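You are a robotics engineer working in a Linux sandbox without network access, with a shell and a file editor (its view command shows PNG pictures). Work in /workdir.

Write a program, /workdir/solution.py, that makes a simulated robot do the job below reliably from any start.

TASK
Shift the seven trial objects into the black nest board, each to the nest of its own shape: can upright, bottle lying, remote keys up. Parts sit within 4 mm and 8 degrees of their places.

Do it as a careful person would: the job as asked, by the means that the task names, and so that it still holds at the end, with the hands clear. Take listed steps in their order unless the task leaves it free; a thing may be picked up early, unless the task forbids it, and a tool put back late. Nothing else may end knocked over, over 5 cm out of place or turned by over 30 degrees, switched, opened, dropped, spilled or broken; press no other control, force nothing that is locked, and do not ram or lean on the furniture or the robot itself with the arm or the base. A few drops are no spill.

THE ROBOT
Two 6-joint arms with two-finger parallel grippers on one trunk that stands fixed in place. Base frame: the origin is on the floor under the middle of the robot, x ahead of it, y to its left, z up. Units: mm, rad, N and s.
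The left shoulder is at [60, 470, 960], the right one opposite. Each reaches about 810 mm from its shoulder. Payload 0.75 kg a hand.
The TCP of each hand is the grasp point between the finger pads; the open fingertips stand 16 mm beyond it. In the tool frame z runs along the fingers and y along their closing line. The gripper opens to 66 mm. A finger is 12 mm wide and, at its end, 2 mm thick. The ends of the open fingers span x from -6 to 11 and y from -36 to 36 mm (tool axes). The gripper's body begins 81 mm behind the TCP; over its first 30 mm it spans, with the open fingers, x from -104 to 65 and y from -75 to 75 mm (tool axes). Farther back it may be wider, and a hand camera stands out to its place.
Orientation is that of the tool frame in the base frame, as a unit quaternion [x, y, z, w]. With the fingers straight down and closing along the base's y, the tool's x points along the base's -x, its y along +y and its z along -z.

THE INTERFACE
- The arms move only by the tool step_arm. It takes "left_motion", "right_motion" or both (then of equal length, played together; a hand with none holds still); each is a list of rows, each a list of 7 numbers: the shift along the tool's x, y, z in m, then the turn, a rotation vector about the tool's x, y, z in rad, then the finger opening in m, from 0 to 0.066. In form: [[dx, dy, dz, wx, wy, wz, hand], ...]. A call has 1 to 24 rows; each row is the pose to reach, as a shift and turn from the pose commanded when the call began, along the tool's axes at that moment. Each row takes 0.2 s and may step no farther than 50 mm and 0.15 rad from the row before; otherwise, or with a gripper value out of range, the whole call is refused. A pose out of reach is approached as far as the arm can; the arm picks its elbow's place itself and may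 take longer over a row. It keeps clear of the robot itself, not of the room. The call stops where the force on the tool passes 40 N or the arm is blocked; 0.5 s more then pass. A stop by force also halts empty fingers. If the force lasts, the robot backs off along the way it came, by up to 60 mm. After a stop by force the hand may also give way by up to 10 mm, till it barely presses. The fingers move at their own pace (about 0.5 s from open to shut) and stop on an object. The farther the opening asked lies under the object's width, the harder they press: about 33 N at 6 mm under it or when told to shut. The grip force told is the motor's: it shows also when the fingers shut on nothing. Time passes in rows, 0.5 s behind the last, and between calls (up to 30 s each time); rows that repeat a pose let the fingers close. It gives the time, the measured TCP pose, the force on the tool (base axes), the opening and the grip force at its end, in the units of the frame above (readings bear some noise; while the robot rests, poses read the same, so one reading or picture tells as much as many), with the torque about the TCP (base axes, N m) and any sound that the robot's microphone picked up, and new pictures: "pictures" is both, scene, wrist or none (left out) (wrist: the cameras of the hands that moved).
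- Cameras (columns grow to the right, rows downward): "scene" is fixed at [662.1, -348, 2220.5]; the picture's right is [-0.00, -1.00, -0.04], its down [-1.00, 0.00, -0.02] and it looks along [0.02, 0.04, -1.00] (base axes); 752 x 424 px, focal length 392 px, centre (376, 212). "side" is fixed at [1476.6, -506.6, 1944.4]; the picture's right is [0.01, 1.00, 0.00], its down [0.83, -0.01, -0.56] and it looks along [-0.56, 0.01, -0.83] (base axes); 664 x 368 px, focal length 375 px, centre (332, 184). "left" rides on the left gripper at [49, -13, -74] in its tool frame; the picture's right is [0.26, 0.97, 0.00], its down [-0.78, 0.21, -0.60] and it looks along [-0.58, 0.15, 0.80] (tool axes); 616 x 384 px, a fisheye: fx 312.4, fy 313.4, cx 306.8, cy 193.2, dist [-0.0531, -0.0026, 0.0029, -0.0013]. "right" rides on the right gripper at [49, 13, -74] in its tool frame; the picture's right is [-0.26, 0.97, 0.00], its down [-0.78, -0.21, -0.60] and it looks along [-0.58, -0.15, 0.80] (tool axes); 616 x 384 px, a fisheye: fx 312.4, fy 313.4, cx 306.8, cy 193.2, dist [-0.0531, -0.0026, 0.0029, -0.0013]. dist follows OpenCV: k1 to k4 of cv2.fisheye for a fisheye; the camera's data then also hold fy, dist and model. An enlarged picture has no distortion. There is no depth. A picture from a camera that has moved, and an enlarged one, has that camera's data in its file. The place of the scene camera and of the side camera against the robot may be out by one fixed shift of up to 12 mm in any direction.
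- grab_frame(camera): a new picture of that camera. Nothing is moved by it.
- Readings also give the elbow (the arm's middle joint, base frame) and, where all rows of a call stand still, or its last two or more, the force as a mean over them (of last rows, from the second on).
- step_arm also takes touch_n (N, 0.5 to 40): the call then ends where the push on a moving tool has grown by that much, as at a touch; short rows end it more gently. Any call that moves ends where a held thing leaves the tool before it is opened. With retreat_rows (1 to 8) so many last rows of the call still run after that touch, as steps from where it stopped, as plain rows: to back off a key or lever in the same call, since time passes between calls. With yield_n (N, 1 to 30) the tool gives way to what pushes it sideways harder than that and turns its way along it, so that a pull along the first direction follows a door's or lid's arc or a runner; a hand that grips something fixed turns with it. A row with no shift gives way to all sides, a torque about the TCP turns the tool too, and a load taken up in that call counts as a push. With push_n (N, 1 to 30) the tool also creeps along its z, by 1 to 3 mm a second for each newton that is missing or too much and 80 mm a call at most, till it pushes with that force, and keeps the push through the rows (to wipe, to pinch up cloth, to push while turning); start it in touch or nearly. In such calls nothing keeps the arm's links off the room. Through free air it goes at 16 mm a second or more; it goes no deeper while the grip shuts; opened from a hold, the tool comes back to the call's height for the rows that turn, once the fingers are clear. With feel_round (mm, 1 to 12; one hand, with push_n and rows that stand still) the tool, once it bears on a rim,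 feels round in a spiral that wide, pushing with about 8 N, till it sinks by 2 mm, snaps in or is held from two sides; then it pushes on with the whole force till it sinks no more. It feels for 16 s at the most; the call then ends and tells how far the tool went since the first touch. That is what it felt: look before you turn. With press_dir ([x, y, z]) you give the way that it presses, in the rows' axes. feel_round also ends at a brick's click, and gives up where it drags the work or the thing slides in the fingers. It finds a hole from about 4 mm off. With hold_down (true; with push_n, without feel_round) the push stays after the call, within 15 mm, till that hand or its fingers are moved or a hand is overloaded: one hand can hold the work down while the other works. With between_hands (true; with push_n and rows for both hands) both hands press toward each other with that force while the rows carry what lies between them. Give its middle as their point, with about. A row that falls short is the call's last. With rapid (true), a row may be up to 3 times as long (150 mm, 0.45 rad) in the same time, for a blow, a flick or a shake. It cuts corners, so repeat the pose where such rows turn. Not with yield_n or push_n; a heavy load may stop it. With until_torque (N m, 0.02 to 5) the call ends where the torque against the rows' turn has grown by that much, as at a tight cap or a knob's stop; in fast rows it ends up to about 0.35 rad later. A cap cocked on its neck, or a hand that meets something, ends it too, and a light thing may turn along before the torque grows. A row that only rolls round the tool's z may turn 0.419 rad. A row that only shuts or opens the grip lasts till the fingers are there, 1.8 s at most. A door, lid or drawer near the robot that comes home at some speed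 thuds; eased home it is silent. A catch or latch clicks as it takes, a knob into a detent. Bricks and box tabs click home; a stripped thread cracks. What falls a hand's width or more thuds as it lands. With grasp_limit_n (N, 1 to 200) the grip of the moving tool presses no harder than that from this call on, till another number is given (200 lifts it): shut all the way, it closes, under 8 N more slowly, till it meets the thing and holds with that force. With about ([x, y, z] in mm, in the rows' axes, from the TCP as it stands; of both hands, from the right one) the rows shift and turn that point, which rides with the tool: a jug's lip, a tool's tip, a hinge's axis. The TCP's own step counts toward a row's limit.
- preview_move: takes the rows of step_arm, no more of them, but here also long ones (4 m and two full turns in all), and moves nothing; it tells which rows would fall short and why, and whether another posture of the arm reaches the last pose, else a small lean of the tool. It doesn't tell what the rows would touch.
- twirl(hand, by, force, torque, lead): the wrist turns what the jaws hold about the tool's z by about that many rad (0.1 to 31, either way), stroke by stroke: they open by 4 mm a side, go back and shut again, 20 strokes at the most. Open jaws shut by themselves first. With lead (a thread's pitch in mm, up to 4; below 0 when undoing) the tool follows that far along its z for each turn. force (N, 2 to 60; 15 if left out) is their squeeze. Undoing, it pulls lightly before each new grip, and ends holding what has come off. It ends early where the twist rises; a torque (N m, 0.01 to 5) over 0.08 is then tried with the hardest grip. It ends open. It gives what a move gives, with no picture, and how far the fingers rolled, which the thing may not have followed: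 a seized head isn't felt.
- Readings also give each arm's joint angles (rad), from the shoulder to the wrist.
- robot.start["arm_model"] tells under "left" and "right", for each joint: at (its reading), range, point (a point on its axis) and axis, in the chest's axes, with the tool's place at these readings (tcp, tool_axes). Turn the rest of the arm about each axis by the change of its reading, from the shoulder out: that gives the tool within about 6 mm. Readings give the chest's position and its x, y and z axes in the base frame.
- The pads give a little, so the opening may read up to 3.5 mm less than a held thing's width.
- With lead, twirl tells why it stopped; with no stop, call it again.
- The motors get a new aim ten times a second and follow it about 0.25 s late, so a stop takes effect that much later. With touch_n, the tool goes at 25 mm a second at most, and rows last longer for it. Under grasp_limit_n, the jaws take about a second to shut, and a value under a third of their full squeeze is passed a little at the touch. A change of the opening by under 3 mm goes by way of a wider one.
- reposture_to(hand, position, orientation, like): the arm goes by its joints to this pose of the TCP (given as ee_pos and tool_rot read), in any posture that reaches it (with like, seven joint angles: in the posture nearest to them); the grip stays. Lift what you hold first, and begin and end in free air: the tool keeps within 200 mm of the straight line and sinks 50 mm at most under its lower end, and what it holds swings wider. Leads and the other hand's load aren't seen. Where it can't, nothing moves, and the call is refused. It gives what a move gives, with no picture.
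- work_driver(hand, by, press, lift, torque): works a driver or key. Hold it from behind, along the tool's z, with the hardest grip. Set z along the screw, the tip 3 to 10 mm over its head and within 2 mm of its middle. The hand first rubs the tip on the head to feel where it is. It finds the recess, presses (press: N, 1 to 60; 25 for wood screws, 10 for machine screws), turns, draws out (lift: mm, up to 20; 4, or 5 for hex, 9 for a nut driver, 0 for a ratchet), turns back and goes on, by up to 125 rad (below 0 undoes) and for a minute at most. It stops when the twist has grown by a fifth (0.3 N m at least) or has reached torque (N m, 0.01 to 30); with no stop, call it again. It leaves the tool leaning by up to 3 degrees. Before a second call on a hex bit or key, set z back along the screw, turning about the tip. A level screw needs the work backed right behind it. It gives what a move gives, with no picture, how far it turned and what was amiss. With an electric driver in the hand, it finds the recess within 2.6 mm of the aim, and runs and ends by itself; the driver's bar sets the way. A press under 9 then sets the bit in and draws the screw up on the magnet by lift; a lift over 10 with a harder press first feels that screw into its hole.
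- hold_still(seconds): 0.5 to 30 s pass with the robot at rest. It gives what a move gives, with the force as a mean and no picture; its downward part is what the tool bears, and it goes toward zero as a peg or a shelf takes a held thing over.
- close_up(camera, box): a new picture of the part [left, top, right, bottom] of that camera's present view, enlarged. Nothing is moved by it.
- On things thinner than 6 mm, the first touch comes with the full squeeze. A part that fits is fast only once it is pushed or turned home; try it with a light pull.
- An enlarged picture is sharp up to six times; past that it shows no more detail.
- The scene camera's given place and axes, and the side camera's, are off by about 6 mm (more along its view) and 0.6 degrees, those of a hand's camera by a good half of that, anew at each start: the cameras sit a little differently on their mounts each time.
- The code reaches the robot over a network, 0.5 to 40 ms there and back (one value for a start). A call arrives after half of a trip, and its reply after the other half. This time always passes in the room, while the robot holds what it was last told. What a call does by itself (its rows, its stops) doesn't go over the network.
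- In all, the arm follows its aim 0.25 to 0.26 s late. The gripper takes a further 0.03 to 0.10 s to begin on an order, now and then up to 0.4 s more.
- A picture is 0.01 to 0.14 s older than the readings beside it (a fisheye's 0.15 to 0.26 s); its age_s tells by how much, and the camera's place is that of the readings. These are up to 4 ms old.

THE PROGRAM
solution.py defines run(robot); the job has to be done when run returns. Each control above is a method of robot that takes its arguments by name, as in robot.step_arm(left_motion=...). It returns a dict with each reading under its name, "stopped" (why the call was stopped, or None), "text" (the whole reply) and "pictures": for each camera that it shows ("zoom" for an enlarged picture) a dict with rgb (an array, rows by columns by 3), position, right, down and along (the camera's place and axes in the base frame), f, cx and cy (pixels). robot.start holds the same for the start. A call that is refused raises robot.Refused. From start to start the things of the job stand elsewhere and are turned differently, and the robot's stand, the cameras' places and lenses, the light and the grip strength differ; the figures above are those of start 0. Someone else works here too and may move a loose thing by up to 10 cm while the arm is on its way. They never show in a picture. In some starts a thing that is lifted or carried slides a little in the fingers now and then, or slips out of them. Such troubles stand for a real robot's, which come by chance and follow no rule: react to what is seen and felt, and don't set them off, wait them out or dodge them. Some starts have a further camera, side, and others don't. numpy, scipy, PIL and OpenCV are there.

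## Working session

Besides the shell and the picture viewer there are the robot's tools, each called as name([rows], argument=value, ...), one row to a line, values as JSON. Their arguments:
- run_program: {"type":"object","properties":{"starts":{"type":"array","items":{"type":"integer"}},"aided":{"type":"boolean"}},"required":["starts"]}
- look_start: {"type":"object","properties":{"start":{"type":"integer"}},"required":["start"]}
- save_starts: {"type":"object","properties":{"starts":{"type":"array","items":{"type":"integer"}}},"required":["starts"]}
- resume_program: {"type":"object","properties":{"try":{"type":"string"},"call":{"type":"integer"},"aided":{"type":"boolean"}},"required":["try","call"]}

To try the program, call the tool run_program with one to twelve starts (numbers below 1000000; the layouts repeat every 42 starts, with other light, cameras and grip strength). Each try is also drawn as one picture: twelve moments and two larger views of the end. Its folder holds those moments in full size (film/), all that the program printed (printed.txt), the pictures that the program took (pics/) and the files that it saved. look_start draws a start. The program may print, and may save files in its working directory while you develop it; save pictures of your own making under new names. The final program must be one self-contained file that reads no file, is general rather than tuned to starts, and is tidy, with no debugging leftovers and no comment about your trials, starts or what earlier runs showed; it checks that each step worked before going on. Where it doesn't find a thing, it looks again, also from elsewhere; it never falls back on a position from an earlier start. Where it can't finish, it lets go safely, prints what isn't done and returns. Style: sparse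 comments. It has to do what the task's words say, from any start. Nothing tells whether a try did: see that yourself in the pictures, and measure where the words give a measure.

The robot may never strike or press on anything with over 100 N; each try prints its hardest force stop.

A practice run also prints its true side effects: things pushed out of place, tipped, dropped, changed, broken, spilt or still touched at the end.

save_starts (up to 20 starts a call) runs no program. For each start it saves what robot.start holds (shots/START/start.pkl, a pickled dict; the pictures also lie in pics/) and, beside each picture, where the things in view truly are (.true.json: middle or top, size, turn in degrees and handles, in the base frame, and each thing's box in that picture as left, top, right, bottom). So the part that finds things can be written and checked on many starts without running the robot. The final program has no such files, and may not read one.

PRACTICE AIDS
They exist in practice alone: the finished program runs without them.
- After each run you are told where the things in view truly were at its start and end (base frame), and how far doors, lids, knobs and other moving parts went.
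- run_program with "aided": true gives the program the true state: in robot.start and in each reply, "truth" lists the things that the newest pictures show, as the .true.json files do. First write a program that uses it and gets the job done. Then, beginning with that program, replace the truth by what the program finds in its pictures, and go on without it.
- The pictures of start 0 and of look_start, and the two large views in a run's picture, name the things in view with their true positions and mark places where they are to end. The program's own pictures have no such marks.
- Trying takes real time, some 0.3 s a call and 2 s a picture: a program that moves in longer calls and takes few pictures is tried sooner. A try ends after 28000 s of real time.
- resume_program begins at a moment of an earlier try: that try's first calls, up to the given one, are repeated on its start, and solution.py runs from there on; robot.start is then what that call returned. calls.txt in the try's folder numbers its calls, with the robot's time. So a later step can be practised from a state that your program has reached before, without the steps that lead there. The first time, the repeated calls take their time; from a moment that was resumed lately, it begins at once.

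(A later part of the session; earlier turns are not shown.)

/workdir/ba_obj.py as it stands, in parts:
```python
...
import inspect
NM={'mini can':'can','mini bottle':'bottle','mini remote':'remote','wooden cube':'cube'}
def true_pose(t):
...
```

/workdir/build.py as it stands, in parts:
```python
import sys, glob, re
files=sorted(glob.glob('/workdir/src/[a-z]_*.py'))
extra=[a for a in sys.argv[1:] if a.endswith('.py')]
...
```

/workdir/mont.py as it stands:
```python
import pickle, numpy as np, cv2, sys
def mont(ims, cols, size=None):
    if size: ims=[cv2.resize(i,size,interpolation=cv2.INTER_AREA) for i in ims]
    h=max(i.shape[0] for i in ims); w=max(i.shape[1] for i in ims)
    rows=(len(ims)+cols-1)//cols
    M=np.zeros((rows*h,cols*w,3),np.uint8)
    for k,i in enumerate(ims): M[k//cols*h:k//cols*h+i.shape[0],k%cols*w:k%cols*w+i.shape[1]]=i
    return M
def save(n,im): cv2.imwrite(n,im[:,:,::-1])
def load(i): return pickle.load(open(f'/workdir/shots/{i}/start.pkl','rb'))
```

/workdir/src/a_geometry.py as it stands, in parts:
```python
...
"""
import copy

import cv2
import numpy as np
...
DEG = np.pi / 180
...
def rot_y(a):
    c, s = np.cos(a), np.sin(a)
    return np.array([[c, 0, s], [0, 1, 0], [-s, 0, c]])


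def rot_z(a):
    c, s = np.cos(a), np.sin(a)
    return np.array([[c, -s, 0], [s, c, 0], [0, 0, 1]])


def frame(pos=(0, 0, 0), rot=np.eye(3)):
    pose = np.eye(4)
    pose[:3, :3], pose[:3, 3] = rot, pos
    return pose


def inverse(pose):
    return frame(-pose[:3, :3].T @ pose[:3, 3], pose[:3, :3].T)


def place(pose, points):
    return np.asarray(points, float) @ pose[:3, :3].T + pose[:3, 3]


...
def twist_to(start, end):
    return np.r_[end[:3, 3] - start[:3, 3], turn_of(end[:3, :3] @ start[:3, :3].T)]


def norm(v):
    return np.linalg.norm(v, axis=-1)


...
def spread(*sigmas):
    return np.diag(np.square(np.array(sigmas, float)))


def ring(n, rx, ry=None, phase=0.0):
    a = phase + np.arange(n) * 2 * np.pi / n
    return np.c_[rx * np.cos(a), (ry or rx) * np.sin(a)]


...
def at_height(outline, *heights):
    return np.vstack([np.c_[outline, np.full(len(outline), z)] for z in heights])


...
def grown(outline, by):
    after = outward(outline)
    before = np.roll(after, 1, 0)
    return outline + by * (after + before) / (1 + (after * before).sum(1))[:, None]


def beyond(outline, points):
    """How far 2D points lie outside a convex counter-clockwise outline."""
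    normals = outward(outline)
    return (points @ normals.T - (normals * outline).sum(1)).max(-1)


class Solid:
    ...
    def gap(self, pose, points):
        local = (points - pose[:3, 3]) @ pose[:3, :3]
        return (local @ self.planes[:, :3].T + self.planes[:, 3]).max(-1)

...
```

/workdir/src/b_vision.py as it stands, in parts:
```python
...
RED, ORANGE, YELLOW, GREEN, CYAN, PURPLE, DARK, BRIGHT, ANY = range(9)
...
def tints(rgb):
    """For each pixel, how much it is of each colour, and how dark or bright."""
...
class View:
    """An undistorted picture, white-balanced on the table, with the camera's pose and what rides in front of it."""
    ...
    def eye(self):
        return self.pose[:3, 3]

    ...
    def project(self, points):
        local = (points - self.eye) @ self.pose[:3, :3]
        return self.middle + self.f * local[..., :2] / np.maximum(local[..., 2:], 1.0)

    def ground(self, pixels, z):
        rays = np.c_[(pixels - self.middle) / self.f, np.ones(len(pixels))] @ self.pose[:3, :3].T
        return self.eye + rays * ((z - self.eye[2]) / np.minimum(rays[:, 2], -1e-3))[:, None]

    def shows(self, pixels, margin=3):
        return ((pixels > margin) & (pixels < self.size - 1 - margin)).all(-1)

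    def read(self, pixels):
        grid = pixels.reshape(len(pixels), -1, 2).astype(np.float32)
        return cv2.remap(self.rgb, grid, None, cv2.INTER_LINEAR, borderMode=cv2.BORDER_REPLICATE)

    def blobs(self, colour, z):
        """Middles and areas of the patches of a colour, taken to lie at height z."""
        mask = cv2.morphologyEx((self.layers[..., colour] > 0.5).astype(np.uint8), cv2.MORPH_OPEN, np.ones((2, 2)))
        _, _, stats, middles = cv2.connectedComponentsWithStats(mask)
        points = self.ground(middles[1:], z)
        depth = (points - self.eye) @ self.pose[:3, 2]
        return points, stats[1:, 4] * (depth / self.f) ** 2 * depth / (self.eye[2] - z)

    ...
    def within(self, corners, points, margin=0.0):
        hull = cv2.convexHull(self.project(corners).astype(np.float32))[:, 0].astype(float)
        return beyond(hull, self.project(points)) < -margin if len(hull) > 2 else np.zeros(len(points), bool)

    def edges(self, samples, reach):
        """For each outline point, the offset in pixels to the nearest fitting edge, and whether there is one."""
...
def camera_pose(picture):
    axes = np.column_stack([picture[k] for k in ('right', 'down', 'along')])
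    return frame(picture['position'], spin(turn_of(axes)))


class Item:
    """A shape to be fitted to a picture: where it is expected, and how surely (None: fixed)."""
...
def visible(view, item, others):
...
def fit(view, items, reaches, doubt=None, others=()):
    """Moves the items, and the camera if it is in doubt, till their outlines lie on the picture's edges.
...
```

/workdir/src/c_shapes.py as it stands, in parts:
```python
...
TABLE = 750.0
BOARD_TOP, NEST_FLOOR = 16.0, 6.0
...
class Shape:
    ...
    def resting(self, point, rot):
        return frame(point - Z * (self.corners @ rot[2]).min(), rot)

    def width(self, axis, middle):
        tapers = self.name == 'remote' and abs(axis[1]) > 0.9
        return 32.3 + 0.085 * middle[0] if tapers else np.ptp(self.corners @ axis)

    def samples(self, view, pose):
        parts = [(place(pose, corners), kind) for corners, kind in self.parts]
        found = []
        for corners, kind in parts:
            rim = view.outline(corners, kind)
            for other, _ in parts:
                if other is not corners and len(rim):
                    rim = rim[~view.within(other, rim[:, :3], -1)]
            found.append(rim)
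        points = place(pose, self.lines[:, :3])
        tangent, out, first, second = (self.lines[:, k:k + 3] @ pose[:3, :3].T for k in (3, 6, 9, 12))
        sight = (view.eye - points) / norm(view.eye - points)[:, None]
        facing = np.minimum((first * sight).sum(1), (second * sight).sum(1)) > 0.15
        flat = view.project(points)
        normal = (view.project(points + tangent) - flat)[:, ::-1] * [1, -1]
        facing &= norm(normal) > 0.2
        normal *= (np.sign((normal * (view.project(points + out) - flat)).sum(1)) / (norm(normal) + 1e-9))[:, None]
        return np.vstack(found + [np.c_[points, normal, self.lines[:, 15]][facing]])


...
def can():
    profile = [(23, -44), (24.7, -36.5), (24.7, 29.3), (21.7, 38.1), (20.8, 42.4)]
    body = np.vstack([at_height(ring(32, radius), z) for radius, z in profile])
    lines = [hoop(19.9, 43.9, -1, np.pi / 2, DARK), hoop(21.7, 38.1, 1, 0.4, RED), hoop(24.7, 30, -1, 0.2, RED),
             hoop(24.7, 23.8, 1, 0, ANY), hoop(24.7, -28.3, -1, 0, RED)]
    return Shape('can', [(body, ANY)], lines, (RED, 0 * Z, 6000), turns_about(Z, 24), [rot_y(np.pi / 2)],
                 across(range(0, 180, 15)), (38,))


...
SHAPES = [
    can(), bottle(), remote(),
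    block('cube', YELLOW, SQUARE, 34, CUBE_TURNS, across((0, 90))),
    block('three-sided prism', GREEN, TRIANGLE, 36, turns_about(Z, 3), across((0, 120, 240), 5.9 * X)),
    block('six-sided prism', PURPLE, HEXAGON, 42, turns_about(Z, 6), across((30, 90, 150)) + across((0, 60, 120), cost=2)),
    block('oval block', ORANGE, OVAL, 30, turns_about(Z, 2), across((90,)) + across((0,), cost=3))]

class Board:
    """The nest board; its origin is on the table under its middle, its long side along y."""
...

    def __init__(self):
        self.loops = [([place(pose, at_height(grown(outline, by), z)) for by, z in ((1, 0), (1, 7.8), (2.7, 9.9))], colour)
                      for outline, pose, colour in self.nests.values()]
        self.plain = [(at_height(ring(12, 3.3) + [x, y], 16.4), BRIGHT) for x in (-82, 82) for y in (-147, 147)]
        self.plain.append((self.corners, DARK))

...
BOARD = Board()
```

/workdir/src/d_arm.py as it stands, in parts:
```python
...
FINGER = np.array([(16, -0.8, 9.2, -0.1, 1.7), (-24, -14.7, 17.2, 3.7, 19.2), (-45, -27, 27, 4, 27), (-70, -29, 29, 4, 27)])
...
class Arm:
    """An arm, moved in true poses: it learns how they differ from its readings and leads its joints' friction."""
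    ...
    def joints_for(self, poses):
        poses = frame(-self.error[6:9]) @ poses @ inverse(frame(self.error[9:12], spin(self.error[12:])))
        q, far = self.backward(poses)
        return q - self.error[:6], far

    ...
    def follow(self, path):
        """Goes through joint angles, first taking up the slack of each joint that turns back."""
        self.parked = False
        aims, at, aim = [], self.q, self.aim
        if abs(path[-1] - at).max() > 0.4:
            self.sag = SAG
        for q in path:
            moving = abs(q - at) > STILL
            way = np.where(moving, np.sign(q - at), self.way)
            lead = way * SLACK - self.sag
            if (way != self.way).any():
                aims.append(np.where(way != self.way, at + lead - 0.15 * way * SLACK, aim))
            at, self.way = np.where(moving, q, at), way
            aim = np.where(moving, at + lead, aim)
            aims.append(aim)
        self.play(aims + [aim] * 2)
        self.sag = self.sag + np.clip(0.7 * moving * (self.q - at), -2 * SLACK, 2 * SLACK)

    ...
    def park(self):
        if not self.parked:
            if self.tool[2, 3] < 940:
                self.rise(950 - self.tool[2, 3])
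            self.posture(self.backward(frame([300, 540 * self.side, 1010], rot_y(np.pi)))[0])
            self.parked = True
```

```bash
cd /workdir && cat runs/011_start1/notes.txt | tr -s ' '
```

```text
 9 left 479 [ 2.2 -1.8 1.5 -0.1] [ 1.6 0.3 -0.6 -0.2] [-0.4 0.2 -0.9 0.2] [0.2 0.3 0.5 0.1] [-1.4 0.3 3. 0.1]
 16 left 483 [ 1. 0.1 -0.6 0.3] [-1. -1.1 -0.5 0.2] [-0.8 0.9 -0.5 0.2] [ 0.6 -0.5 1.2 -0. ] [-1.8 1.1 1.4 -0.4]
 23 left 522 [ 0.9 -2. -0.1 0.2] [-0.3 -1.2 -1.7 -0.4] [ 0.6 -0.6 1.5 -0.3] [-1. 0.5 1.1 0.1] [-0.1 0.6 -0.4 0.5]
 31 left 587 [1. 1.5 0.1 0. ] [-0.2 -0.9 -0.8 0.1] [ 0.3 1.3 -0.4 0.2] [ 0.1 -1.3 0.7 -0.2] [-1.3 1.1 -3.3 -0.3]
 38 left 387 [-1.6 -0.7 -4.2 -0.3] [ 0.3 -0.5 -1.8 0.1] [ 1.1 0.3 -0.3 -0.1] [ 0.6 -0.1 0.4 0.2] [-2.1 2.2 3.7 -0.1]
 45 left 556 [ 2.4 0.6 -0.7 0.2] [-0. 0.1 0.7 -0. ] [ 0.1 -1. -0.5 -0.1] [-0.4 0.1 -0.1 -0.2] [-1.9 0.4 -1.1 0. ]
 52 left 451 [-2. 0.1 -1.1 -0.1] [ 0.1 0.1 -1.4 0.1] [ 1. -0.2 0.1 0. ] [ 0.3 0. -0.2 0. ] [-0.1 2.1 1.3 0.2]
 59 left 512 [ 1.7 0.1 1.9 -0. ] [ 0.5 -0.3 0.8 -0.3] [-0.3 -0.7 -0.6 -0.2] [-0.9 -0.5 0.6 -0.2] [-1. 1.2 -0.3 -0. ]
 66 left 438 [-0.5 1.5 -1.3 -0.1] [ 0. -1.7 -1.9 -0.2] [-0.3 -1.4 1.4 0.1] [ 0.7 1.8 -0.9 0.2] [-1.4 -0.2 1.9 -0.2]
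 74 left 439 [ 1.6 0.7 0.7 -0.1] [-0.3 -0.6 0.2 0. ] [ 0.5 -0.2 -0.4 0.1] [-1.2 0. -0.1 -0.1] [-0.9 2. 2.3 0.1]
 82 left 561 [ 0.3 -1.9 2.3 0.1] [-0.1 -1.2 -1.2 0.1] [-0.2 -1.2 1.2 0.1] [-0.6 -0.3 -0.7 -0.3] [-0.8 1.5 -2.2 -0. ]
 90 left 540 [-0.1 1.1 -0.8 -0.3] [ 0.9 0. -0.3 -0.2] [ 0.4 0.2 1.8 -0.1] [-0.6 0.6 -1.1 0. ] [-2.5 0.9 0. 0.4]
 98 left 474 [ 0.7 -0.8 -1.8 -0.4] [-0.6 -0.4 0.2 -0.2] [0.4 0.6 0.4 0.3] [ 0.1 -1.1 -0.2 -0. ] [-2.3 1.4 -0. -0.3]
106 left 516 [ 0.5 -1.6 -1.3 -0. ] [-0.2 -0.9 0.8 -0.2] [ 1. -0.2 0.9 0.1] [-1.3 0.3 -0.6 0.3] [-1.5 0.5 2.1 0.1]
114 right 436 [ 1.5 0.3 1. -0. ] [ 0.3 -0.2 0.7 -0. ] [ 0.4 0.3 -0.1 0.1] [-0.5 0.1 0.1 0. ] [-1.3 -0.1 3.2 -0.2]
121 right 570 [1.6 0. 2.7 0.2] [ 0.4 -0.4 -0.3 0.2] [-0.8 -0.4 -1. 0.2] [ 0.3 0.8 -0.9 0.1] [ 0.4 -2.6 0.7 0. ]
128 right 510 [-0.2 1.4 -0.7 0.2] [ 0.2 0.4 -0.9 -0.1] [-0.4 0. -0.5 -0.1] [ 0.6 0.5 -0.1 -0.2] [-2.2 -1.2 0.9 0.2]
136 right 573 [ 0.5 0.9 0.6 -0.1] [-0.2 0.6 -1.9 -0.1] [ 0.8 0. 1.4 -0.1] [ 1.7 -0.8 0.7 -0.1] [-1.9 -0.7 -1.9 0. ]
144 right 514 [-0.8 1.2 -1. 0.3] [-0.2 1. 0.1 0.1] [-0. -0.5 -0.2 -0.1] [ 0.8 0.6 0.5 -0.1] [-1.2 -1.1 0.6 0.1]
152 right 546 [-1.4 1.6 -0.1 0.1] [-0.3 0.5 0.4 0. ] [ 0.8 0.3 -0.2 -0.1] [1.1 0.7 0.6 0. ] [-0.4 -1.9 1.3 -0.2]
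159 right 502 [ 1.5 -0.6 -2.2 -0. ] [ 1.3 -1.2 0.9 -0.2] [-1. 0.8 -0.8 -0. ] [ 0.9 -0.1 0.1 0.2] [-1.8 -1.5 1.1 -0.1]
166 right 427 [ 0.4 -0.4 -3.9 -0.1] [ 0. 0.9 0.7 -0. ] [-0.1 0.7 0.7 -0. ] [-0. -1. -0.8 0. ] [-1.8 -1.8 2. 0.1]
173 right 502 [0.4 1.4 0.7 0.1] [ 0. 0.8 0.3 -0. ] [-0.1 0.6 0.7 0.1] [ 0. -0.4 -1.1 0.1] [-0.6 -2.3 2.1 -0.1]
181 right 493 [-0.4 0.3 -1.2 -0.2] [ 0.3 1. -0.2 -0.2] [ 0.2 -0.2 0.5 0. ] [0.6 0.1 0.4 0.1] [-1.7 -1. -0.9 0.2]
188 right 422 [-2. 1.3 -1.9 0.1] [ 0.4 -1.3 -0.5 -0.3] [0. 0.8 1. 0.2] [ 0.8 -1.4 -2.3 -0.1] [-0.8 -0.8 2.8 0.1]
195 right 509 [ 1. -0.5 1. 0.2] [1.1 0.7 0.6 0.1] [ 0.1 0.6 -0.3 -0. ] [-0.2 -0.1 0.2 0.1] [-0.6 -1.2 2. -0.1]
203 right 567 [-0.3 1.2 0.2 -0.3] [-0.4 -0.5 0.2 0.1] [-0.5 -0.8 -0.7 0.1] [0.5 0.1 0.9 0.1] [-0.2 -1.1 -1.5 0. ]
211 right 562 [ 0.9 0.1 -0.1 0.1] [ 0.8 0.6 -0.1 -0.2] [ 0.9 0.6 0.5 -0.3] [-0.4 -0.6 0.8 -0.1] [-0.1 -0.6 -2.4 -0.1]
cpu 4
```

```bash
cd /workdir && sed -i "s/(RED, 0 \* Z, 6000)/(RED, 15 * X, 6000)/" src/c_shapes.py && sed -i 's/np.clip(0.7 \* moving/np.clip(0.45 * moving/' src/d_arm.py && cat > src/e_find.py <<'E'
from d_arm import *
# ---------------------------------------------------------------- finding things

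NEST_MARKS = [(pose[:3, 3], colour) for _, pose, colour in BOARD.nests.values() if colour != BRIGHT]
BARE_BOARD = np.array([(x, y, BOARD_TOP) for x in (5, 80) for y in range(-130, 131, 52)])
WORK_AREA = np.array([(-150, -260), (330, -260), (330, 470), (-150, 470)], float)


def flat_doubt(mm, degrees):
    return spread(mm, mm, 0.2, 0.003, 0.003, degrees * DEG)


def loose_doubt(mm, degrees):
    return spread(mm, mm, mm, degrees * DEG, degrees * DEG, degrees * DEG)


def heading(v):
    return np.arctan2(v[1], v[0])


def reaches_for(view, point, *mm):
    return [max(3.0, r * view.f / norm(point - view.eye)) for r in mm]


def find_board(view, camera_doubt):
    """The board, by pairs of its coloured nests; the view's pose is corrected on it."""
    blobs = {}
    for _, colour in NEST_MARKS:
        points, areas = view.blobs(colour, TABLE + 10)
        blobs[colour] = points[(areas > 120) & (areas < 5000)][:25]
    guesses = []
    for (a, first), (b, second) in itertools.combinations(NEST_MARKS, 2):
        for p, q in itertools.product(blobs[first], blobs[second]):
            if norm(a - b) > 100 and abs(norm(p - q) / norm(a - b) - 1) < 0.12:
                rot = rot_z(heading(q - p) - heading(b - a))
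                guesses.append(frame([*((p + q - rot @ (a + b)) / 2)[:2], TABLE], rot))

    def likeness(pose):
        dark = view.tint(place(pose, BARE_BOARD), DARK) > 0.6
        return sum(view.tint(place(pose, [point]), colour)[0] for point, colour in NEST_MARKS) + 3 * dark.mean()

    for pose in sorted(guesses, key=likeness, reverse=True)[:4]:
        board, view.pose = Item(BOARD, pose, flat_doubt(20, 6)), view.prior
        left = fit(view, [board], reaches_for(view, pose[:3, 3], 14, 10, 6, 4, 3, 2, 1.5), camera_doubt)
        if board.match > 0.5 and board.seen > 100:
            return board.pose, left
    view.pose = view.prior
    return None, None


def agreement(view, item, others, reach):
    samples = visible(view, item, others)
    if len(samples) < 12:
        return 0.0
    offset, found = view.edges(samples, reach)
    return (found * np.exp(-(offset / reach) ** 2)).mean()


def find_shape(view, shape, board, others):
    """The best fit of a shape round the patches of its colour, standing or lying, or None."""
    best, best_score = None, 0.5
    for rest in [np.eye(3)] + shape.rests:
        height = place(shape.resting(0 * Z, rest), shape.spot)[2]
        points, areas = view.blobs(shape.colour, TABLE + height)
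        local = place(inverse(board), points)
        fitting = (areas > shape.area / 25) & (areas < shape.area) & (beyond(WORK_AREA, local[:, :2]) < 0)
        for point, spot in zip(points[fitting][:10], local[fitting]):
            on_board = BOARD.solid.gap(frame(), spot * [1, 1, 0] + 8 * Z) < 0
            if on_board:
                point = view.ground(view.project(point[None]), TABLE + height + 13)[0]
            doubt = loose_doubt(8, 12) if on_board else flat_doubt(15, 20)
            guesses = [Item(shape, frame(point - rot @ shape.spot, rot), doubt)
                       for rot in (rot_z(a * DEG) @ rest for a in range(0, 360, 13))]
            for guess in guesses:
                guess.pose[2, 3] = shape.resting((TABLE + 13 * on_board) * Z, rest)[2, 3]
            reaches = reaches_for(view, point, 10, 7, 5, 3, 2, 1.5)
            for item in sorted(guesses, key=lambda m: -agreement(view, m, others, reaches[2]))[:4]:
                fit(view, [item], reaches, others=others)
                score = item.match - 0.2 * on_board - 0.1 * (rest[2, 2] < 0.9) - 0.3 * (item.seen < 20)
                if score > best_score - 0.2 * on_board * (best is None):
                    best, best_score = item, score
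        if best_score > 0.75:
            break
    return best


def aim_roughly(view, marks):
    """Turns the view's camera till the coloured marks fall on their colours."""
    sweep = np.arange(-10, 10.1, 1.0) * DEG
    turns = Rotation.from_rotvec(list(itertools.product(sweep, sweep, sweep[::4]))).as_matrix()
    layers = cv2.GaussianBlur(view.layers[..., :4], (0, 0), 4), cv2.GaussianBlur(view.layers[..., 4:], (0, 0), 4)
    layers, scores = np.dstack(layers), np.zeros(len(turns))
    for point, colour in marks:
        local = (point - view.eye) @ view.pose[:3, :3] @ turns
        flat = view.middle + view.f * local[:, :2] / np.maximum(local[:, 2:], 1)
        inside = view.shows(flat)
        scores[inside] += layers[flat[inside, 1].astype(int), flat[inside, 0].astype(int), colour]
    view.pose = view.pose @ frame(rot=turns[(scores - 2 * (3 - np.trace(turns, axis1=1, axis2=2))).argmax()])
E
python3 - <<'E'
p='/workdir/src/b_vision.py'; s=open(p).read()
s=s.replace('''    def blobs(self, colour, z):''','''    def tint(self, points, kind):
        flat = self.project(points)
        return tints(self.read(flat))[:, 0, kind] * self.shows(flat)

    def blobs(self, colour, z):''')
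open(p,'w').write(s)
p='/workdir/src/a_geometry.py'; s=open(p).read()
s=s.replace('import copy\n','import copy\nimport itertools\n')
open(p,'w').write(s)
E
cat > dev.py <<'E'
import sys, glob, pickle, time, numpy as np, cv2
sys.path.insert(0,'/workdir/src'); np.set_printoptions(precision=2,suppress=True,linewidth=170)
from mont import *
from e_find import *
def overlay(view,samples,k=1,gamma=0.75):
    im=(255*np.clip(view.rgb,0,1)**gamma).astype(np.uint8)
    if k!=1: im=cv2.resize(im,None,fx=k,fy=k,interpolation=cv2.INTER_CUBIC)
    if len(samples):
        off,ok=view.edges(samples,4)
        for p,o,f in zip(view.project(samples[:,:3]),off,ok):
            c=(0,255,0) if f and abs(o)<2 else (255,0,255)
            cv2.circle(im,tuple(((p+.5)*k*16-8).astype(int)),16,c,-1,cv2.LINE_AA,4)
    return im
NM={'mini can':'can','mini bottle':'bottle','mini remote':'remote','wooden cube':'cube'}
SH={s.name:s for s in SHAPES}
def true_pose(t):
    n=NM.get(t['name'],t['name']); a=t['yaw']*DEG; c=np.array(t['centre'],float); c[2]=SH[n].resting(TABLE*Z,np.eye(3))[2,3]
    if n=='bottle': a+=np.pi
    if n in('oval block','six-sided prism','three-sided prism'): a+=np.pi/2
    if n=='three-sided prism': c-=rot_z(a)@[5.9,0,0]
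    return n,frame(c,rot_z(a))
def truths(T): return dict(true_pose(t) for t in T if NM.get(t['name'],t['name']) in SH)
def off(shape,a,b):
    return min((twist_to(a@t,b) for t in shape.turns),key=lambda w:norm(w[3:]))*[1,1,1,1/DEG,1/DEG,1/DEG]
E
cat > t_find.py <<'E'
from dev import *
ims=[]
for f in sorted(glob.glob('runs/007_*/log.pkl')):
    L=pickle.load(open(f,'rb')); T=truths(L[0][2]['truth']); peg=[t for t in L[0][2]['truth'] if t['name']=='peg board'][0]
    Bt=frame(np.array(peg['centre'])*[1,1,0]+[-163.5,-40,750])
    for t,c,r in L:
        if t not in('scene','side'): continue
        t0=time.time(); z=r['pictures']['zoom']; v=View(z,camera_pose(z)); B,left=find_board(v,spread(8,8,10,.012,.012,.012))
        if B is None: print(f,t,'no board'); continue
        its=[Item(BOARD,B)]; out=[]
        for s in SHAPES:
            m=find_shape(v,s,B,its)
            if m: its.append(m); out.append('%s %.2f %s'%(s.name[:4],m.match,off(s,inverse(Bt)@T[s.name],inverse(B)@m.pose)[[0,1,5]].round().astype(int)) if s.name in T else '')
            else: out.append(s.name+' NONE')
        print(f[9:17],t,twist_to(Bt,B)[:2].round(),' | '.join(out),'%.1fs'%(time.time()-t0))
        ims.append(cv2.resize(overlay(v,np.vstack([visible(v,m,its) for m in its])),(752,424)))
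save('v/a.png',mont(ims[:6],2))
E
python3 t_find.py
```

```text
start1/l scene [ 1. 13.] can 0.75 [-1  1  6] | bott 0.91 [0 1 0] | remo 1.00 [0 0 0] | cube 1.00 [0 0 0] | thre 1.00 [ 0  0 -1] | six- 1.00 [ 0  1 -2] | oval 1.00 [ 0  0 -1] 5.3s
start1/l side [ 0. 14.] can 0.68 [-1  1 -1] | bott 0.73 [-21   0 179] | remo 1.00 [0 0 0] | cube 1.00 [0 0 1] | thre 0.95 [ -63 -273    3] | six- 1.00 [0 1 3] | oval 1.00 [ 0  0 -1] 7.0s
start18/ scene [3. 5.] can 0.69 [-1  1  0] | bott 0.92 [-1  5 -2] | remo 1.00 [-1  1  0] | cube 0.91 [ 0  0 -1] | thre 0.94 [-1  0  1] | six- 0.95 [-1  0  1] | oval 0.97 [-1  0  0] 6.5s
start18/ side [14. -1.] can 0.64 [-2  0  1] | bott 0.78 [  1 -22  -7] | remo 0.82 [-1  1  0] | cube 0.64 [-21 -11 -21] | thre 0.63 [ -65 -313   54] | six- 0.62 [ -39 -172  -17] | oval 0.77 [-1  0 -1] 9.3s
start38/ scene [  4. -15.] can 0.51 [  12 -333   -1] | bott 0.93 [-1 -1  0] | remo 1.00 [-1  1  0] | cube 1.00 [-1  0  0] | thre 0.94 [0 1 0] | six- 0.81 [ 0  0 -3] | oval 1.00 [0 0 0] 5.4s
start38/ side [-4. -1.] can 0.62 [-1  0 -7] | bott 0.90 [-1  0  0] | remo 1.00 [0 1 0] | cube 1.00 [ 0  0 -1] | thre 0.97 [0 0 0] | six- 0.71 [1 0 0] | oval 1.00 [1 0 0] 7.1s
start4/l scene [ -8. -23.] can 0.68 [-1  2 -1] | bott 0.93 [-1  0  0] | remo 1.00 [-1  0  1] | cube 1.00 [ 0 -1  0] | thre 0.97 [-1  0  1] | six- 0.89 [0 1 0] | oval 1.00 [ 0 -1  1] 6.3s
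start4/l side [4. 1.] can NONE | bott 0.81 [ 1  8 87] | remo 0.77 [-1  3  0] | cube 0.84 [-127 -294  -34] | thre 0.58 [-17  -9 -57] | six- 0.60 [-1  1 -1] | oval 0.90 [0 2 5] 8.2s
start7/l scene [-2. -6.] can 0.66 [0 0 7] | bott 0.94 [ 0  0 -1] | remo 1.00 [-1  0  0] | cube 0.98 [0 0 0] | thre 0.97 [1 0 1] | six- 0.79 [0 0 3] | oval 0.95 [1 0 0] 8.7s
start7/l side [2. 5.] can 0.77 [0 1 7] | bott 0.90 [-1  1  0] | remo 0.87 [-1  1  0] | cube 0.93 [0 0 1] | thre 0.97 [0 1 0] | six- 0.70 [ 0  0 -3] | oval 0.70 [-172  -42  -38] 7.8s
```

View /workdir/v/a.png

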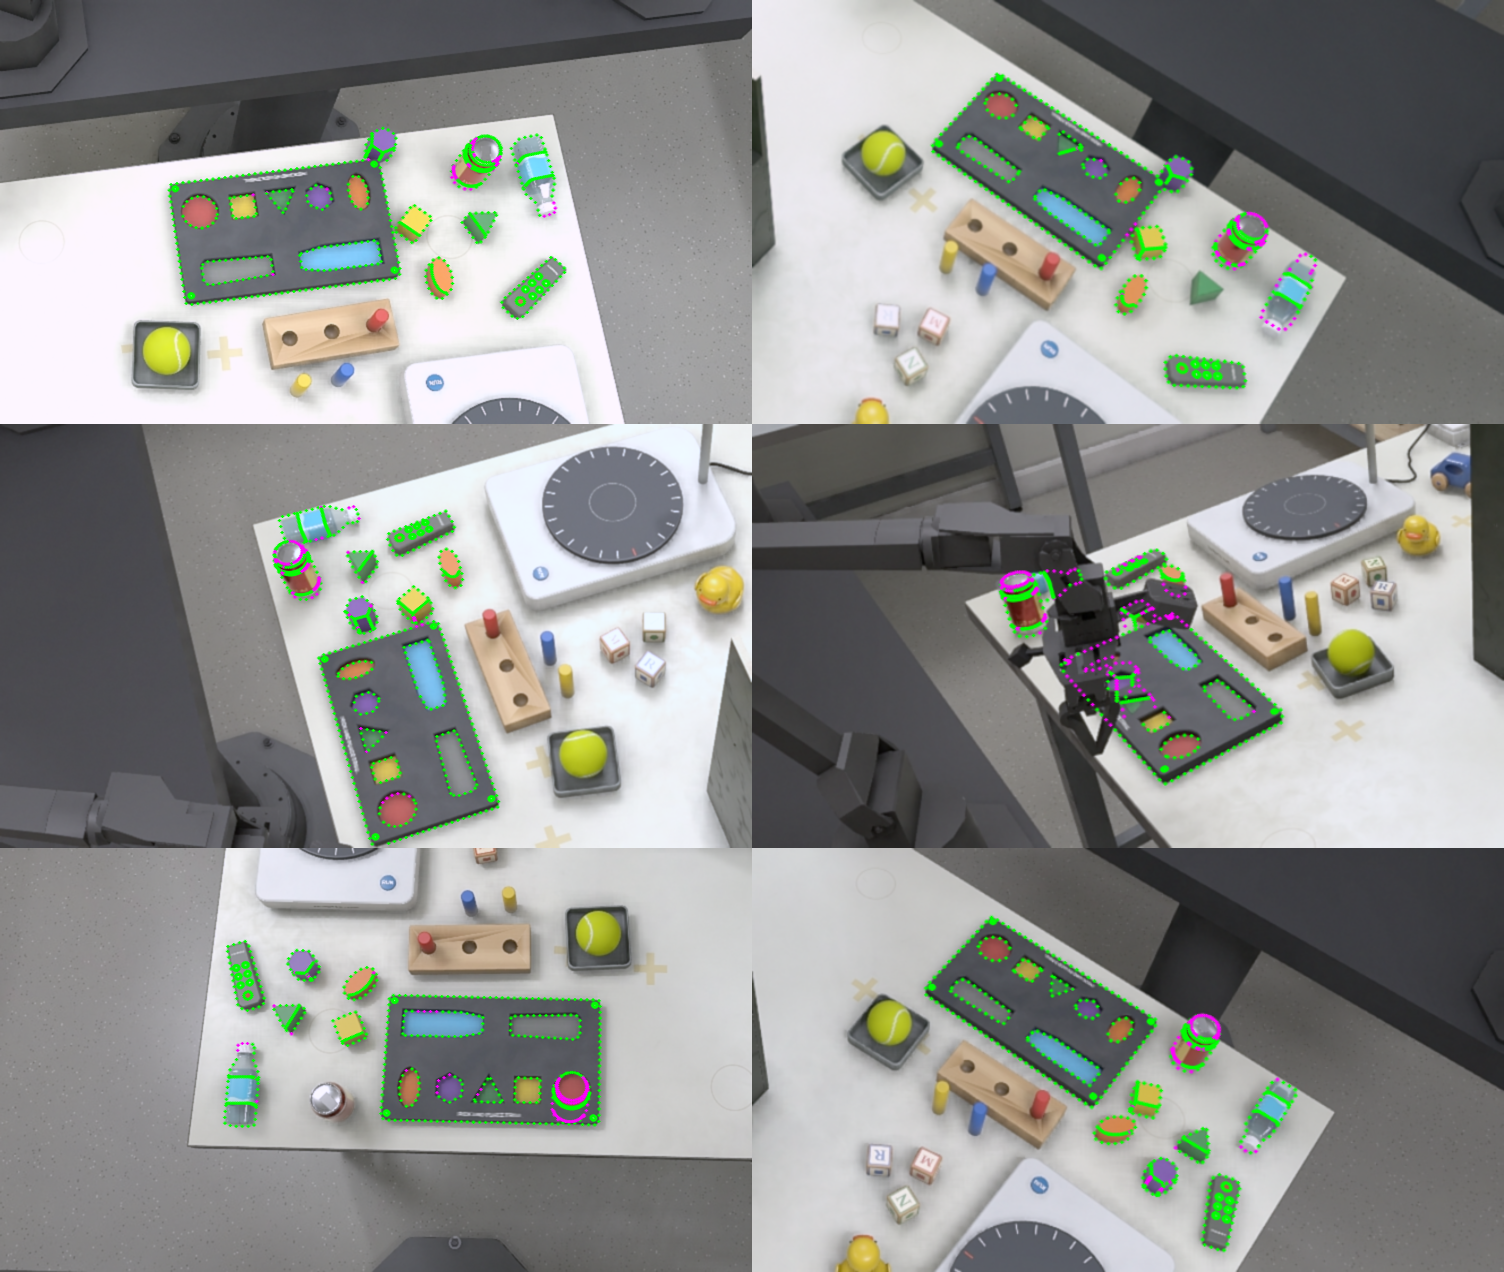

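```bash
cd /workdir && python3 - <<'E'
p='src/e_find.py'; s=open(p).read()
a=s.index('def find_shape'); b=s.index('def aim_roughly')
s=s[:a]+'''def fit_round(view, shape, rest, point, on_board, others):
    """The best fit of a shape whose coloured patch is at a point, over all its headings."""
    doubt = loose_doubt(8, 12) if on_board else flat_doubt(15, 20)
    reaches = reaches_for(view, point, 10, 7, 5, 3, 2, 1.5)
    rots = [rot_z(a * DEG) @ rest for a in np.linspace(0, 360, 29, endpoint=False)]
    guesses = [Item(shape, shape.resting(np.r_[(point - rot @ shape.spot)[:2], TABLE + 13 * on_board], rot), doubt)
               for rot in rots]
    scores = np.array([agreement(view, guess, others, reaches[2]) for guess in guesses])
    peaks = scores * (scores >= np.maximum(np.roll(scores, 1), np.roll(scores, -1)))
    chosen = [guesses[k] for k in np.argsort(-peaks)[:4]]
    for item in chosen:
        fit(view, [item], reaches, others=others)
    return max(chosen, key=lambda item: item.match * (item.seen > 15))


def find_shape(view, shape, board, others):
    """The best fit of a shape round the patches of its colour, standing or lying, or None."""
    empty = [board @ pose for name, (_, pose, colour) in BOARD.nests.items() if colour == shape.colour
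             and agreement(view, Item(Board([name]), board), others[1:], 3) > 0.62]
    best, best_score = None, 0.4
    for rest in [np.eye(3)] + shape.rests:
        height = place(shape.resting(TABLE * Z, rest), shape.spot)[2]
        points, areas = view.blobs(shape.colour, height)
        for k in np.argsort(-areas):
            point, pixel = points[k], view.project(points[k:k + 1])
            local = place(inverse(board), point)
            if not shape.area / 100 < areas[k] < shape.area or beyond(WORK_AREA, local[:2]) > 0:
                continue
            if any(norm(view.ground(pixel, nest[2, 3] + 5) - nest[:3, 3]) < 16 for nest in empty):
                continue
            on_board = BOARD.solid.gap(frame(), np.r_[local[:2], 8]) < 0
            if on_board:
                point = view.ground(pixel, height + 13)[0]
            item = fit_round(view, shape, rest, point, on_board, others)
            score = item.match - 0.2 * on_board - 0.1 * (rest[2, 2] < 0.9)
            if item.match > 0.55 and score > best_score:
                best, best_score = item, score
            if best_score > 0.85:
                return best
    return best


'''+s[b:]
open(p,'w').write(s)
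p='src/c_shapes.py'; s=open(p).read()
a=s.index('    def __init__(self):\n        self.loops'); b=s.index('    def samples(self, view, pose):\n        found = [view.outline')
s=s[:a]+'''    def __init__(self, only=None):
        nests = [self.nests[name] for name in only or self.nests]
        self.loops = [([place(pose, at_height(grown(outline, by), z)) for by, z in ((1, 0), (1, 7.8), (2.7, 9.9))], colour)
                      for outline, pose, colour in nests]
        screws = [(at_height(ring(12, 3.3) + [x, y], 16.4), BRIGHT) for x in (-82, 82) for y in (-147, 147)]
        self.plain = [] if only else screws + [(self.corners, DARK)]

'''+s[b:]
open(p,'w').write(s)
p='src/d_arm.py'; s=open(p).read()
s=s.replace("frame([300, 540 * self.side, 1010]","frame([270, 590 * self.side, 1010]")
open(p,'w').write(s)
E
python3 t_find.py
cat > src/f_plan.py <<'E'
from e_find import *
# ---------------------------------------------------------------- planning

TIP, PAD = np.array([4.2, 0, 16]), np.array([4.2, 0, 9])
TILTS = np.arange(-48, 49, 6) * DEG
PLAY = 5.0
RELAY_COST = 3.0


def box(x0, x1, y0, y1, top):
    return np.array([(x, y, top) for x in (x0, x1) for y in (y0, y1)], float)


def grid(xs, ys, z, step):
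    xs, ys = (np.linspace(a, b, int((b - a) / step) + 2) for a, b in (xs, ys))
    return np.array([(x, y, z) for x in xs for y in ys])


def hand_points():
    """Points over the hand's underside, and for each the side to which it moves as the fingers open."""
    cuts = np.column_stack([np.interp(np.r_[-16:25:5, 32:70:9], -FINGER[:, 0], column) for column in FINGER.T])
    finger = np.array([(x, y, z) for z, x0, x1, _, y in cuts for x in np.linspace(x0, x1, 3 if z > -20 else 5)] +
                      [(x, y, z) for z, x0, x1, y, _ in cuts for x in (x0, x1)])
    body = np.vstack([grid((-38, 38), (-75, 75), -81, 16), grid((-104, -45), (-30, 30), -81, 16),
                      grid((40, 65), (-28, 28), -60, 16)])
    sides = np.r_[np.ones(len(finger)), -np.ones(len(finger)), np.zeros(len(body))]
    return np.vstack([finger, finger * [1, -1, 1], body]), sides


HAND_POINTS, HAND_SIDES = hand_points()
# Room kept free: round the robot's own mounting, and, in the board's frame, for what stands behind the board.
MOUNTING = [box(100, 195, -700, 700, 862)]
BEHIND_BOARD = [box(123, 500, -330, 135, 32), box(140, 500, -330, 118, 82), box(218, 500, 110, 400, 50)]
SPARE_TABLE = grid((-85, 165), (195, 375), 0, 25)
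TABLE_EDGES = np.array([(-120, -400), (500, -400), (500, 405), (-120, 405)], float)


class Relief:
    """The heights of all that stands on the table, widened by a tight, an easy and a wide margin."""

    CORNER, CELL = np.array([100.0, -700.0]), 1.5

    def __init__(self, bodies):
        heights = np.full((900, 560), TABLE, np.float32)
        for corners in sorted(bodies, key=lambda c: c[:, 2].max()):
            hull = cv2.convexHull(((corners[:, :2] - self.CORNER) / self.CELL * 16).astype(np.int32))
            cv2.fillConvexPoly(heights, hull, float(corners[:, 2].max()), shift=4)
        self.tight, self.easy = (cv2.dilate(heights, cv2.getStructuringElement(cv2.MORPH_ELLIPSE, (n, n))) for n in (3, 11))
        self.wide = cv2.dilate(heights, np.ones((25, 25)))

    def under(self, heights, points):
        cells = np.clip((points[..., :2] - self.CORNER) / self.CELL + 0.5, 0, [559, 899]).astype(int)
        return heights[cells[..., 1], cells[..., 0]] - points[..., 2]

    def sunk(self, heights, poses, openings):
        """How deep the hand would be in something at each pose."""
        points = HAND_POINTS @ poses[:, :3, :3].transpose(0, 2, 1) + poses[:, None, :3, 3]
        points += (HAND_SIDES * np.reshape(openings, (-1, 1)) / 2)[..., None] * poses[:, None, :3, 1]
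        return (self.under(heights, points) + 0.07 * norm(HAND_POINTS - TIP)).max(1) - 1


def grips_of(shape, pose):
    """Tool poses in the shape's frame that grip it as it lies, with the widths gripped and their costs."""
    heights = place(pose, shape.corners)[:, 2]
    found = []
    for axis, middle, cost in shape.holds:
        way = pose[:3, :3] @ axis
        if abs(way[2]) > 0.45:
            continue
        for y, tilt, depth in itertools.product((way, -way), TILTS, shape.depths):
            x = np.cross(Z, y) / norm(np.cross(Z, y))
            rot = np.column_stack([x, y, np.cross(x, y)]) @ rot_y(tilt)
            tip = max(heights.min() + 6.5, heights.max() - depth) + 5 * abs(np.sin(tilt))
            tool = frame(np.r_[(place(pose, middle) - rot @ PAD)[:2], tip - rot[2] @ TIP], rot)
            found.append((inverse(pose) @ tool, shape.width(axis, middle), cost + 0.7 * (depth < shape.depths[0])))
    return [np.array(column) for column in zip(*found)] or [np.zeros((0, 4, 4)), np.zeros(0), np.zeros(0)]


def off_the_board(tools, board):
    """How much higher a tool must stay over a nest so that its fingertips clear the board."""
    tips = tools[..., 2, 3] + tools[..., 2, :3] @ TIP - 5 * abs(tools[..., 2, 0])
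    return np.maximum(0, board[2, 3] + BOARD_TOP + 1.5 - tips)


def effort(arm, relief, tools, widths):
    """The cost of each tool pose for an arm; infinite where it is out of reach or not clear."""
    q, far = arm.joints_for(frame(20 * Z) @ tools)
    lean = np.arccos(np.clip(-tools[:, 2, 2], -1, 1))
    cost = (lean / (32 * DEG)) ** 2 * np.where(tools[:, 2, 0] < 0, 1.3, 1) + (np.maximum(far - 555, 0) / 35) ** 2
    cost += 0.03 * q[:, 5] ** 2
    fine = (far < 591) & (far > 200) & (abs(q[:, 5]) < 2.8) & (q[:, 4] > 0.4) & (q[:, 4] < 2.05) & (lean < 56 * DEG)
    cost[~fine] = np.inf
    for heights, penalty in ((relief.tight, np.inf), (relief.easy, 1.0)):
        some = np.flatnonzero(np.isfinite(cost))
        for part in np.array_split(some, len(some) // 2000 + 1):
            cost[part[relief.sunk(heights, tools[part], widths[part] + 2 * PLAY) > 0]] += penalty
    return cost


class Plan:
    """One carry: the arm, its grip in the thing's frame, and the pose at which the thing is put down."""

    def __init__(self, cost=np.inf, arm=None, grip=None, width=0.0, goal=None, to_nest=False):
        self.cost, self.arm, self.grip, self.width, self.goal, self.to_nest = cost, arm, grip, width, goal, to_nest


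class Planner:
    """Plans the way of one shape to its nest, straight or by way of a free spot where it is gripped anew."""

    def __init__(self, shape, arms, board, relief):
        self.shape, self.arms, self.board, self.relief = shape, arms, board, relief
        self.nest = board @ BOARD.nests[shape.name][1] @ shape.resting(0 * Z, np.eye(3))

    def offers(self, pose):
        grips, widths, costs = grips_of(self.shape, pose)
        return [(arm, grips, widths, costs + effort(arm, self.relief, pose @ grips, widths)) for arm in self.arms]

    def nesting(self, arm, grips, widths):
        tools = self.nest @ grips
        lift = off_the_board(tools, self.board)
        tools[:, 2, 3] += lift
        return effort(arm, self.relief, tools, widths) + np.where(lift > 6.5, np.inf, 0.1 * lift)

    def cheapest(self, arm, spots, grips, widths, costs):
        """For each spot, the cost and index of the best of a few grips of each lean."""
        lean = np.round(grips[:, 2, 0] * 10)
        order = [k for k in np.argsort(costs) if np.isfinite(costs[k])]
        few = np.array([k for level in set(lean) for k in [k for k in order if lean[k] == level][:2]], int)
        if not len(few):
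            return np.full(len(spots), np.inf), np.zeros(len(spots), int)
        tools = (spots[:, None] @ grips[few]).reshape(-1, 4, 4)
        total = effort(arm, self.relief, tools, np.tile(widths[few], len(spots))).reshape(len(spots), -1) + costs[few]
        return total.min(1), few[total.argmin(1)]

    def spots(self):
        """Upright poses on free table, each with the cost of going on from there to the nest."""
        spots = np.array([self.board @ self.shape.resting(point, rot_z(a * DEG))
                          for point in SPARE_TABLE for a in range(0, 360, 24)])
        foot = np.vstack([self.shape.corners[::3] * k for k in (1, 0.6, 0.2)])
        feet = foot @ spots[:, :3, :3].transpose(0, 2, 1) + spots[:, None, :3, 3]
        feet[..., 2] = TABLE + 1
        inside = beyond(TABLE_EDGES, place(inverse(self.board), feet)[..., :2]).max(1) < -10
        spots = spots[inside & (self.relief.under(self.relief.easy, feet).max(1) < 0)]
        grips, widths, costs = grips_of(self.shape, self.nest)
        onward = [self.cheapest(arm, spots, grips, widths, costs + self.nesting(arm, grips, widths))[0] for arm in self.arms]
        return spots, np.min(onward, 0)

    def best(self, offers, detour=RELAY_COST, within=np.inf):
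        """The best plan from grips on offer; plans by way of a spot are sought only if they may cost less than within."""
        plan, legs = Plan(), []
        for arm, grips, widths, costs in offers:
            pairs = [(k, turn) for k in np.flatnonzero(np.isfinite(costs)) for turn in self.shape.turns]
            if pairs:
                index, turns = (np.array(column) for column in zip(*pairs))
                upright = turns @ grips[index]
                costs = np.where(upright[:, 2, 2] < -0.55, costs[index], np.inf)
                legs.append((arm, grips[index], turns, upright, widths[index], costs))
        for arm, grips, turns, upright, widths, costs in legs:
            total = costs + self.nesting(arm, upright, widths)
            k = total.argmin()
            if total[k] < plan.cost:
                plan = Plan(total[k], arm, grips[k], widths[k], self.nest @ turns[k], True)
        if legs and min(plan.cost, within) > detour + min(leg[-1].min() for leg in legs):
            spots, onward = self.spots()
            spots, onward = spots[np.isfinite(onward)], onward[np.isfinite(onward)]
            for arm, grips, turns, upright, widths, costs in legs if len(spots) else ():
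                total, which = self.cheapest(arm, spots, upright, widths, costs)
                total += onward + detour
                n, k = total.argmin(), which[total.argmin()]
                if total[n] < plan.cost:
                    plan = Plan(total[n], arm, grips[k], widths[k], spots[n] @ turns[k])
        return plan
E
cat > t_plan.py <<'E'
from dev import *
from f_plan import *
import json
class R: pass
def layout(i):
    T={}
    for f in glob.glob(f'shots/{i}/pics/*.true.json'):
        j=json.load(open(f)); j=j if isinstance(j,list) else j.get('things') or j.get('truth')
        for t in j: T.setdefault(t['name'],t)
    return frame(np.array(T['peg board']['centre'])*[1,1,0]+[-163.5,-40,750]),truths(T.values())
def lean(T): return int(round(np.degrees(np.arcsin(T[2,0]))))
if __name__=='__main__':
  for i in eval(sys.argv[1]):
    r=R(); r.start=load(i); arms=[Arm(r,h) for h in ('left','right')]; B,P=layout(i); left=set(P); out=[]; t0=time.time()
    while left and len(out)<16:
        plans={}; best=np.inf
        for n in sorted(left,key=lambda n:n!='can'):
            rel=Relief(MOUNTING+[place(B,b) for b in BEHIND_BOARD+[BOARD.corners]]+[place(P[m],SH[m].corners) for m in P if m!=n])
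            pl=Planner(SH[n],arms,B,rel); bonus=5*(n=='can'); p=pl.best(pl.offers(P[n]),within=best+bonus); plans[n]=(p.cost-bonus,p); best=min(best,p.cost-bonus)
        n=min(plans,key=lambda n:plans[n][0]); p=plans[n][1]
        if not np.isfinite(p.cost): out.append('STUCK %s'%left); break
        out.append('%s%s:%s%d/%.0f'%(n[:3],'' if p.to_nest else '*',p.arm.name[0].upper(),lean(P[n]@p.grip),p.cost)); P[n]=p.goal
        if p.to_nest: left.remove(n)
    print(i,B[:2,3].round().astype(int),len(P),' '.join(out),'%.0fs'%(time.time()-t0),flush=True)
E
python3 t_plan.py "range(0,5)"
```

```text
start1/l scene [ 1. 13.] can 0.75 [-1  1 -5] | bott 0.91 [0 1 0] | remo 1.00 [0 0 0] | cube 1.00 [0 0 1] | thre 1.00 [ 0  0 -1] | six- 0.98 [ 0  1 -2] | oval 1.00 [ 0  0 -1] 4.0s
start1/l side [ 0. 14.] can 0.67 [-1  1 -4] | bott 0.91 [0 1 0] | remo 1.00 [0 0 0] | cube 1.00 [0 0 1] | thre 0.95 [ -63 -273    3] | six- 1.00 [0 1 3] | oval 1.00 [ 0  0 -1] 4.5s
start18/ scene [3. 5.] can 0.68 [-1  1  5] | bott 0.92 [-1  5 -2] | remo 1.00 [-1  1  0] | cube 0.91 [ 0  0 -1] | thre 0.97 [-1  0  0] | six- 0.95 [-1  0  1] | oval 0.97 [-1  0 -1] 4.0s
start18/ side [14. -1.] can 0.64 [-2  0 -4] | bott 0.61 [ 287 -312   -8] | remo 0.82 [-1  1  0] | cube 0.81 [-123  128   24] | thre 0.64 [ -72 -311   42] | six-sided prism NONE | oval 0.77 [-1  0 -1] 14.2s
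start38/ scene [  4. -15.] can 0.63 [0 1 3] | bott 0.93 [-1 -1  0] | remo 1.00 [-1  1  0] | cube 1.00 [-1  0  0] | thre 0.94 [0 1 0] | six- 0.81 [ 0  0 -3] | oval 1.00 [0 0 0] 4.4s
start38/ side [-4. -1.] can 0.63 [-1  0 -7] | bott 0.90 [-1  0  0] | remo 1.00 [0 1 0] | cube 1.00 [ 0  0 -1] | thre 0.97 [0 0 0] | six- 0.71 [1 0 0] | oval 1.00 [1 0 0] 4.9s
start4/l scene [ -8. -23.] can 0.69 [-1  2  1] | bott 0.93 [-1  0  0] | remo 1.00 [-1  0  1] | cube 1.00 [ 0 -1  0] | thre 0.97 [-1  0  1] | six- 0.89 [0 1 0] | oval 1.00 [ 0 -1  1] 4.1s
start4/l side [4. 1.] can NONE | bott 0.84 [ 1  8 78] | remo 0.77 [-1  3  0] | cube 0.92 [-127 -294  -30] | thre 0.58 [-17  -9 -58] | six- 0.60 [-1  0 -2] | oval 0.97 [ 0  1 -3] 8.0s
start7/l scene [-2. -6.] can 0.65 [0 0 3] | bott 0.94 [ 0  0 -1] | remo 1.00 [-1  0  0] | cube 0.98 [0 0 0] | thre 0.97 [1 0 1] | six- 0.79 [0 0 3] | oval 0.95 [1 0 0] 4.8s
start7/l side [2. 5.] can 0.76 [0 1 5] | bott 0.90 [-1  1  0] | remo 0.87 [-1  1  0] | cube 0.93 [0 0 1] | thre 0.97 [0 1 1] | six- 0.70 [ 0  0 -3] | oval 0.67 [-169  -39  -69] 6.4s
0 [ 432 -170] 7 can:R30/2 six:R-6/0 cub:R18/1 thr:R-24/2 rem*:L0/4 rem:R-6/1 bot*:L0/4 bot:R12/1 ova:L36/7 8s
1 [ 382 -120] 7 can:R36/3 six:R0/0 ova:L-6/1 bot:L18/1 cub:R24/1 thr:L24/2 rem*:L0/4 rem:R-12/1 4s
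2 [ 382 -220] 7 can:R-12/0 six:R0/0 cub:R6/0 thr:R-18/2 bot*:L0/3 bot:R0/0 rem*:L0/4 rem:R0/1 ova:R-24/4 12s
3 [ 432 -220] 7 can:R24/1 six:R-6/0 cub:R-12/1 thr:R24/1 bot*:L0/3 bot:R-6/0 rem*:L-12/4 rem:R0/1 ova*:L18/5 ova:R0/1 21s
4 [ 432 -270] 7 can:R0/0 six:R0/0 thr:R0/0 cub:R12/1 bot*:L0/3 bot:R0/0 rem*:L24/7 rem:R0/1 ova*:L-36/10 ova:R0/1 13s
```

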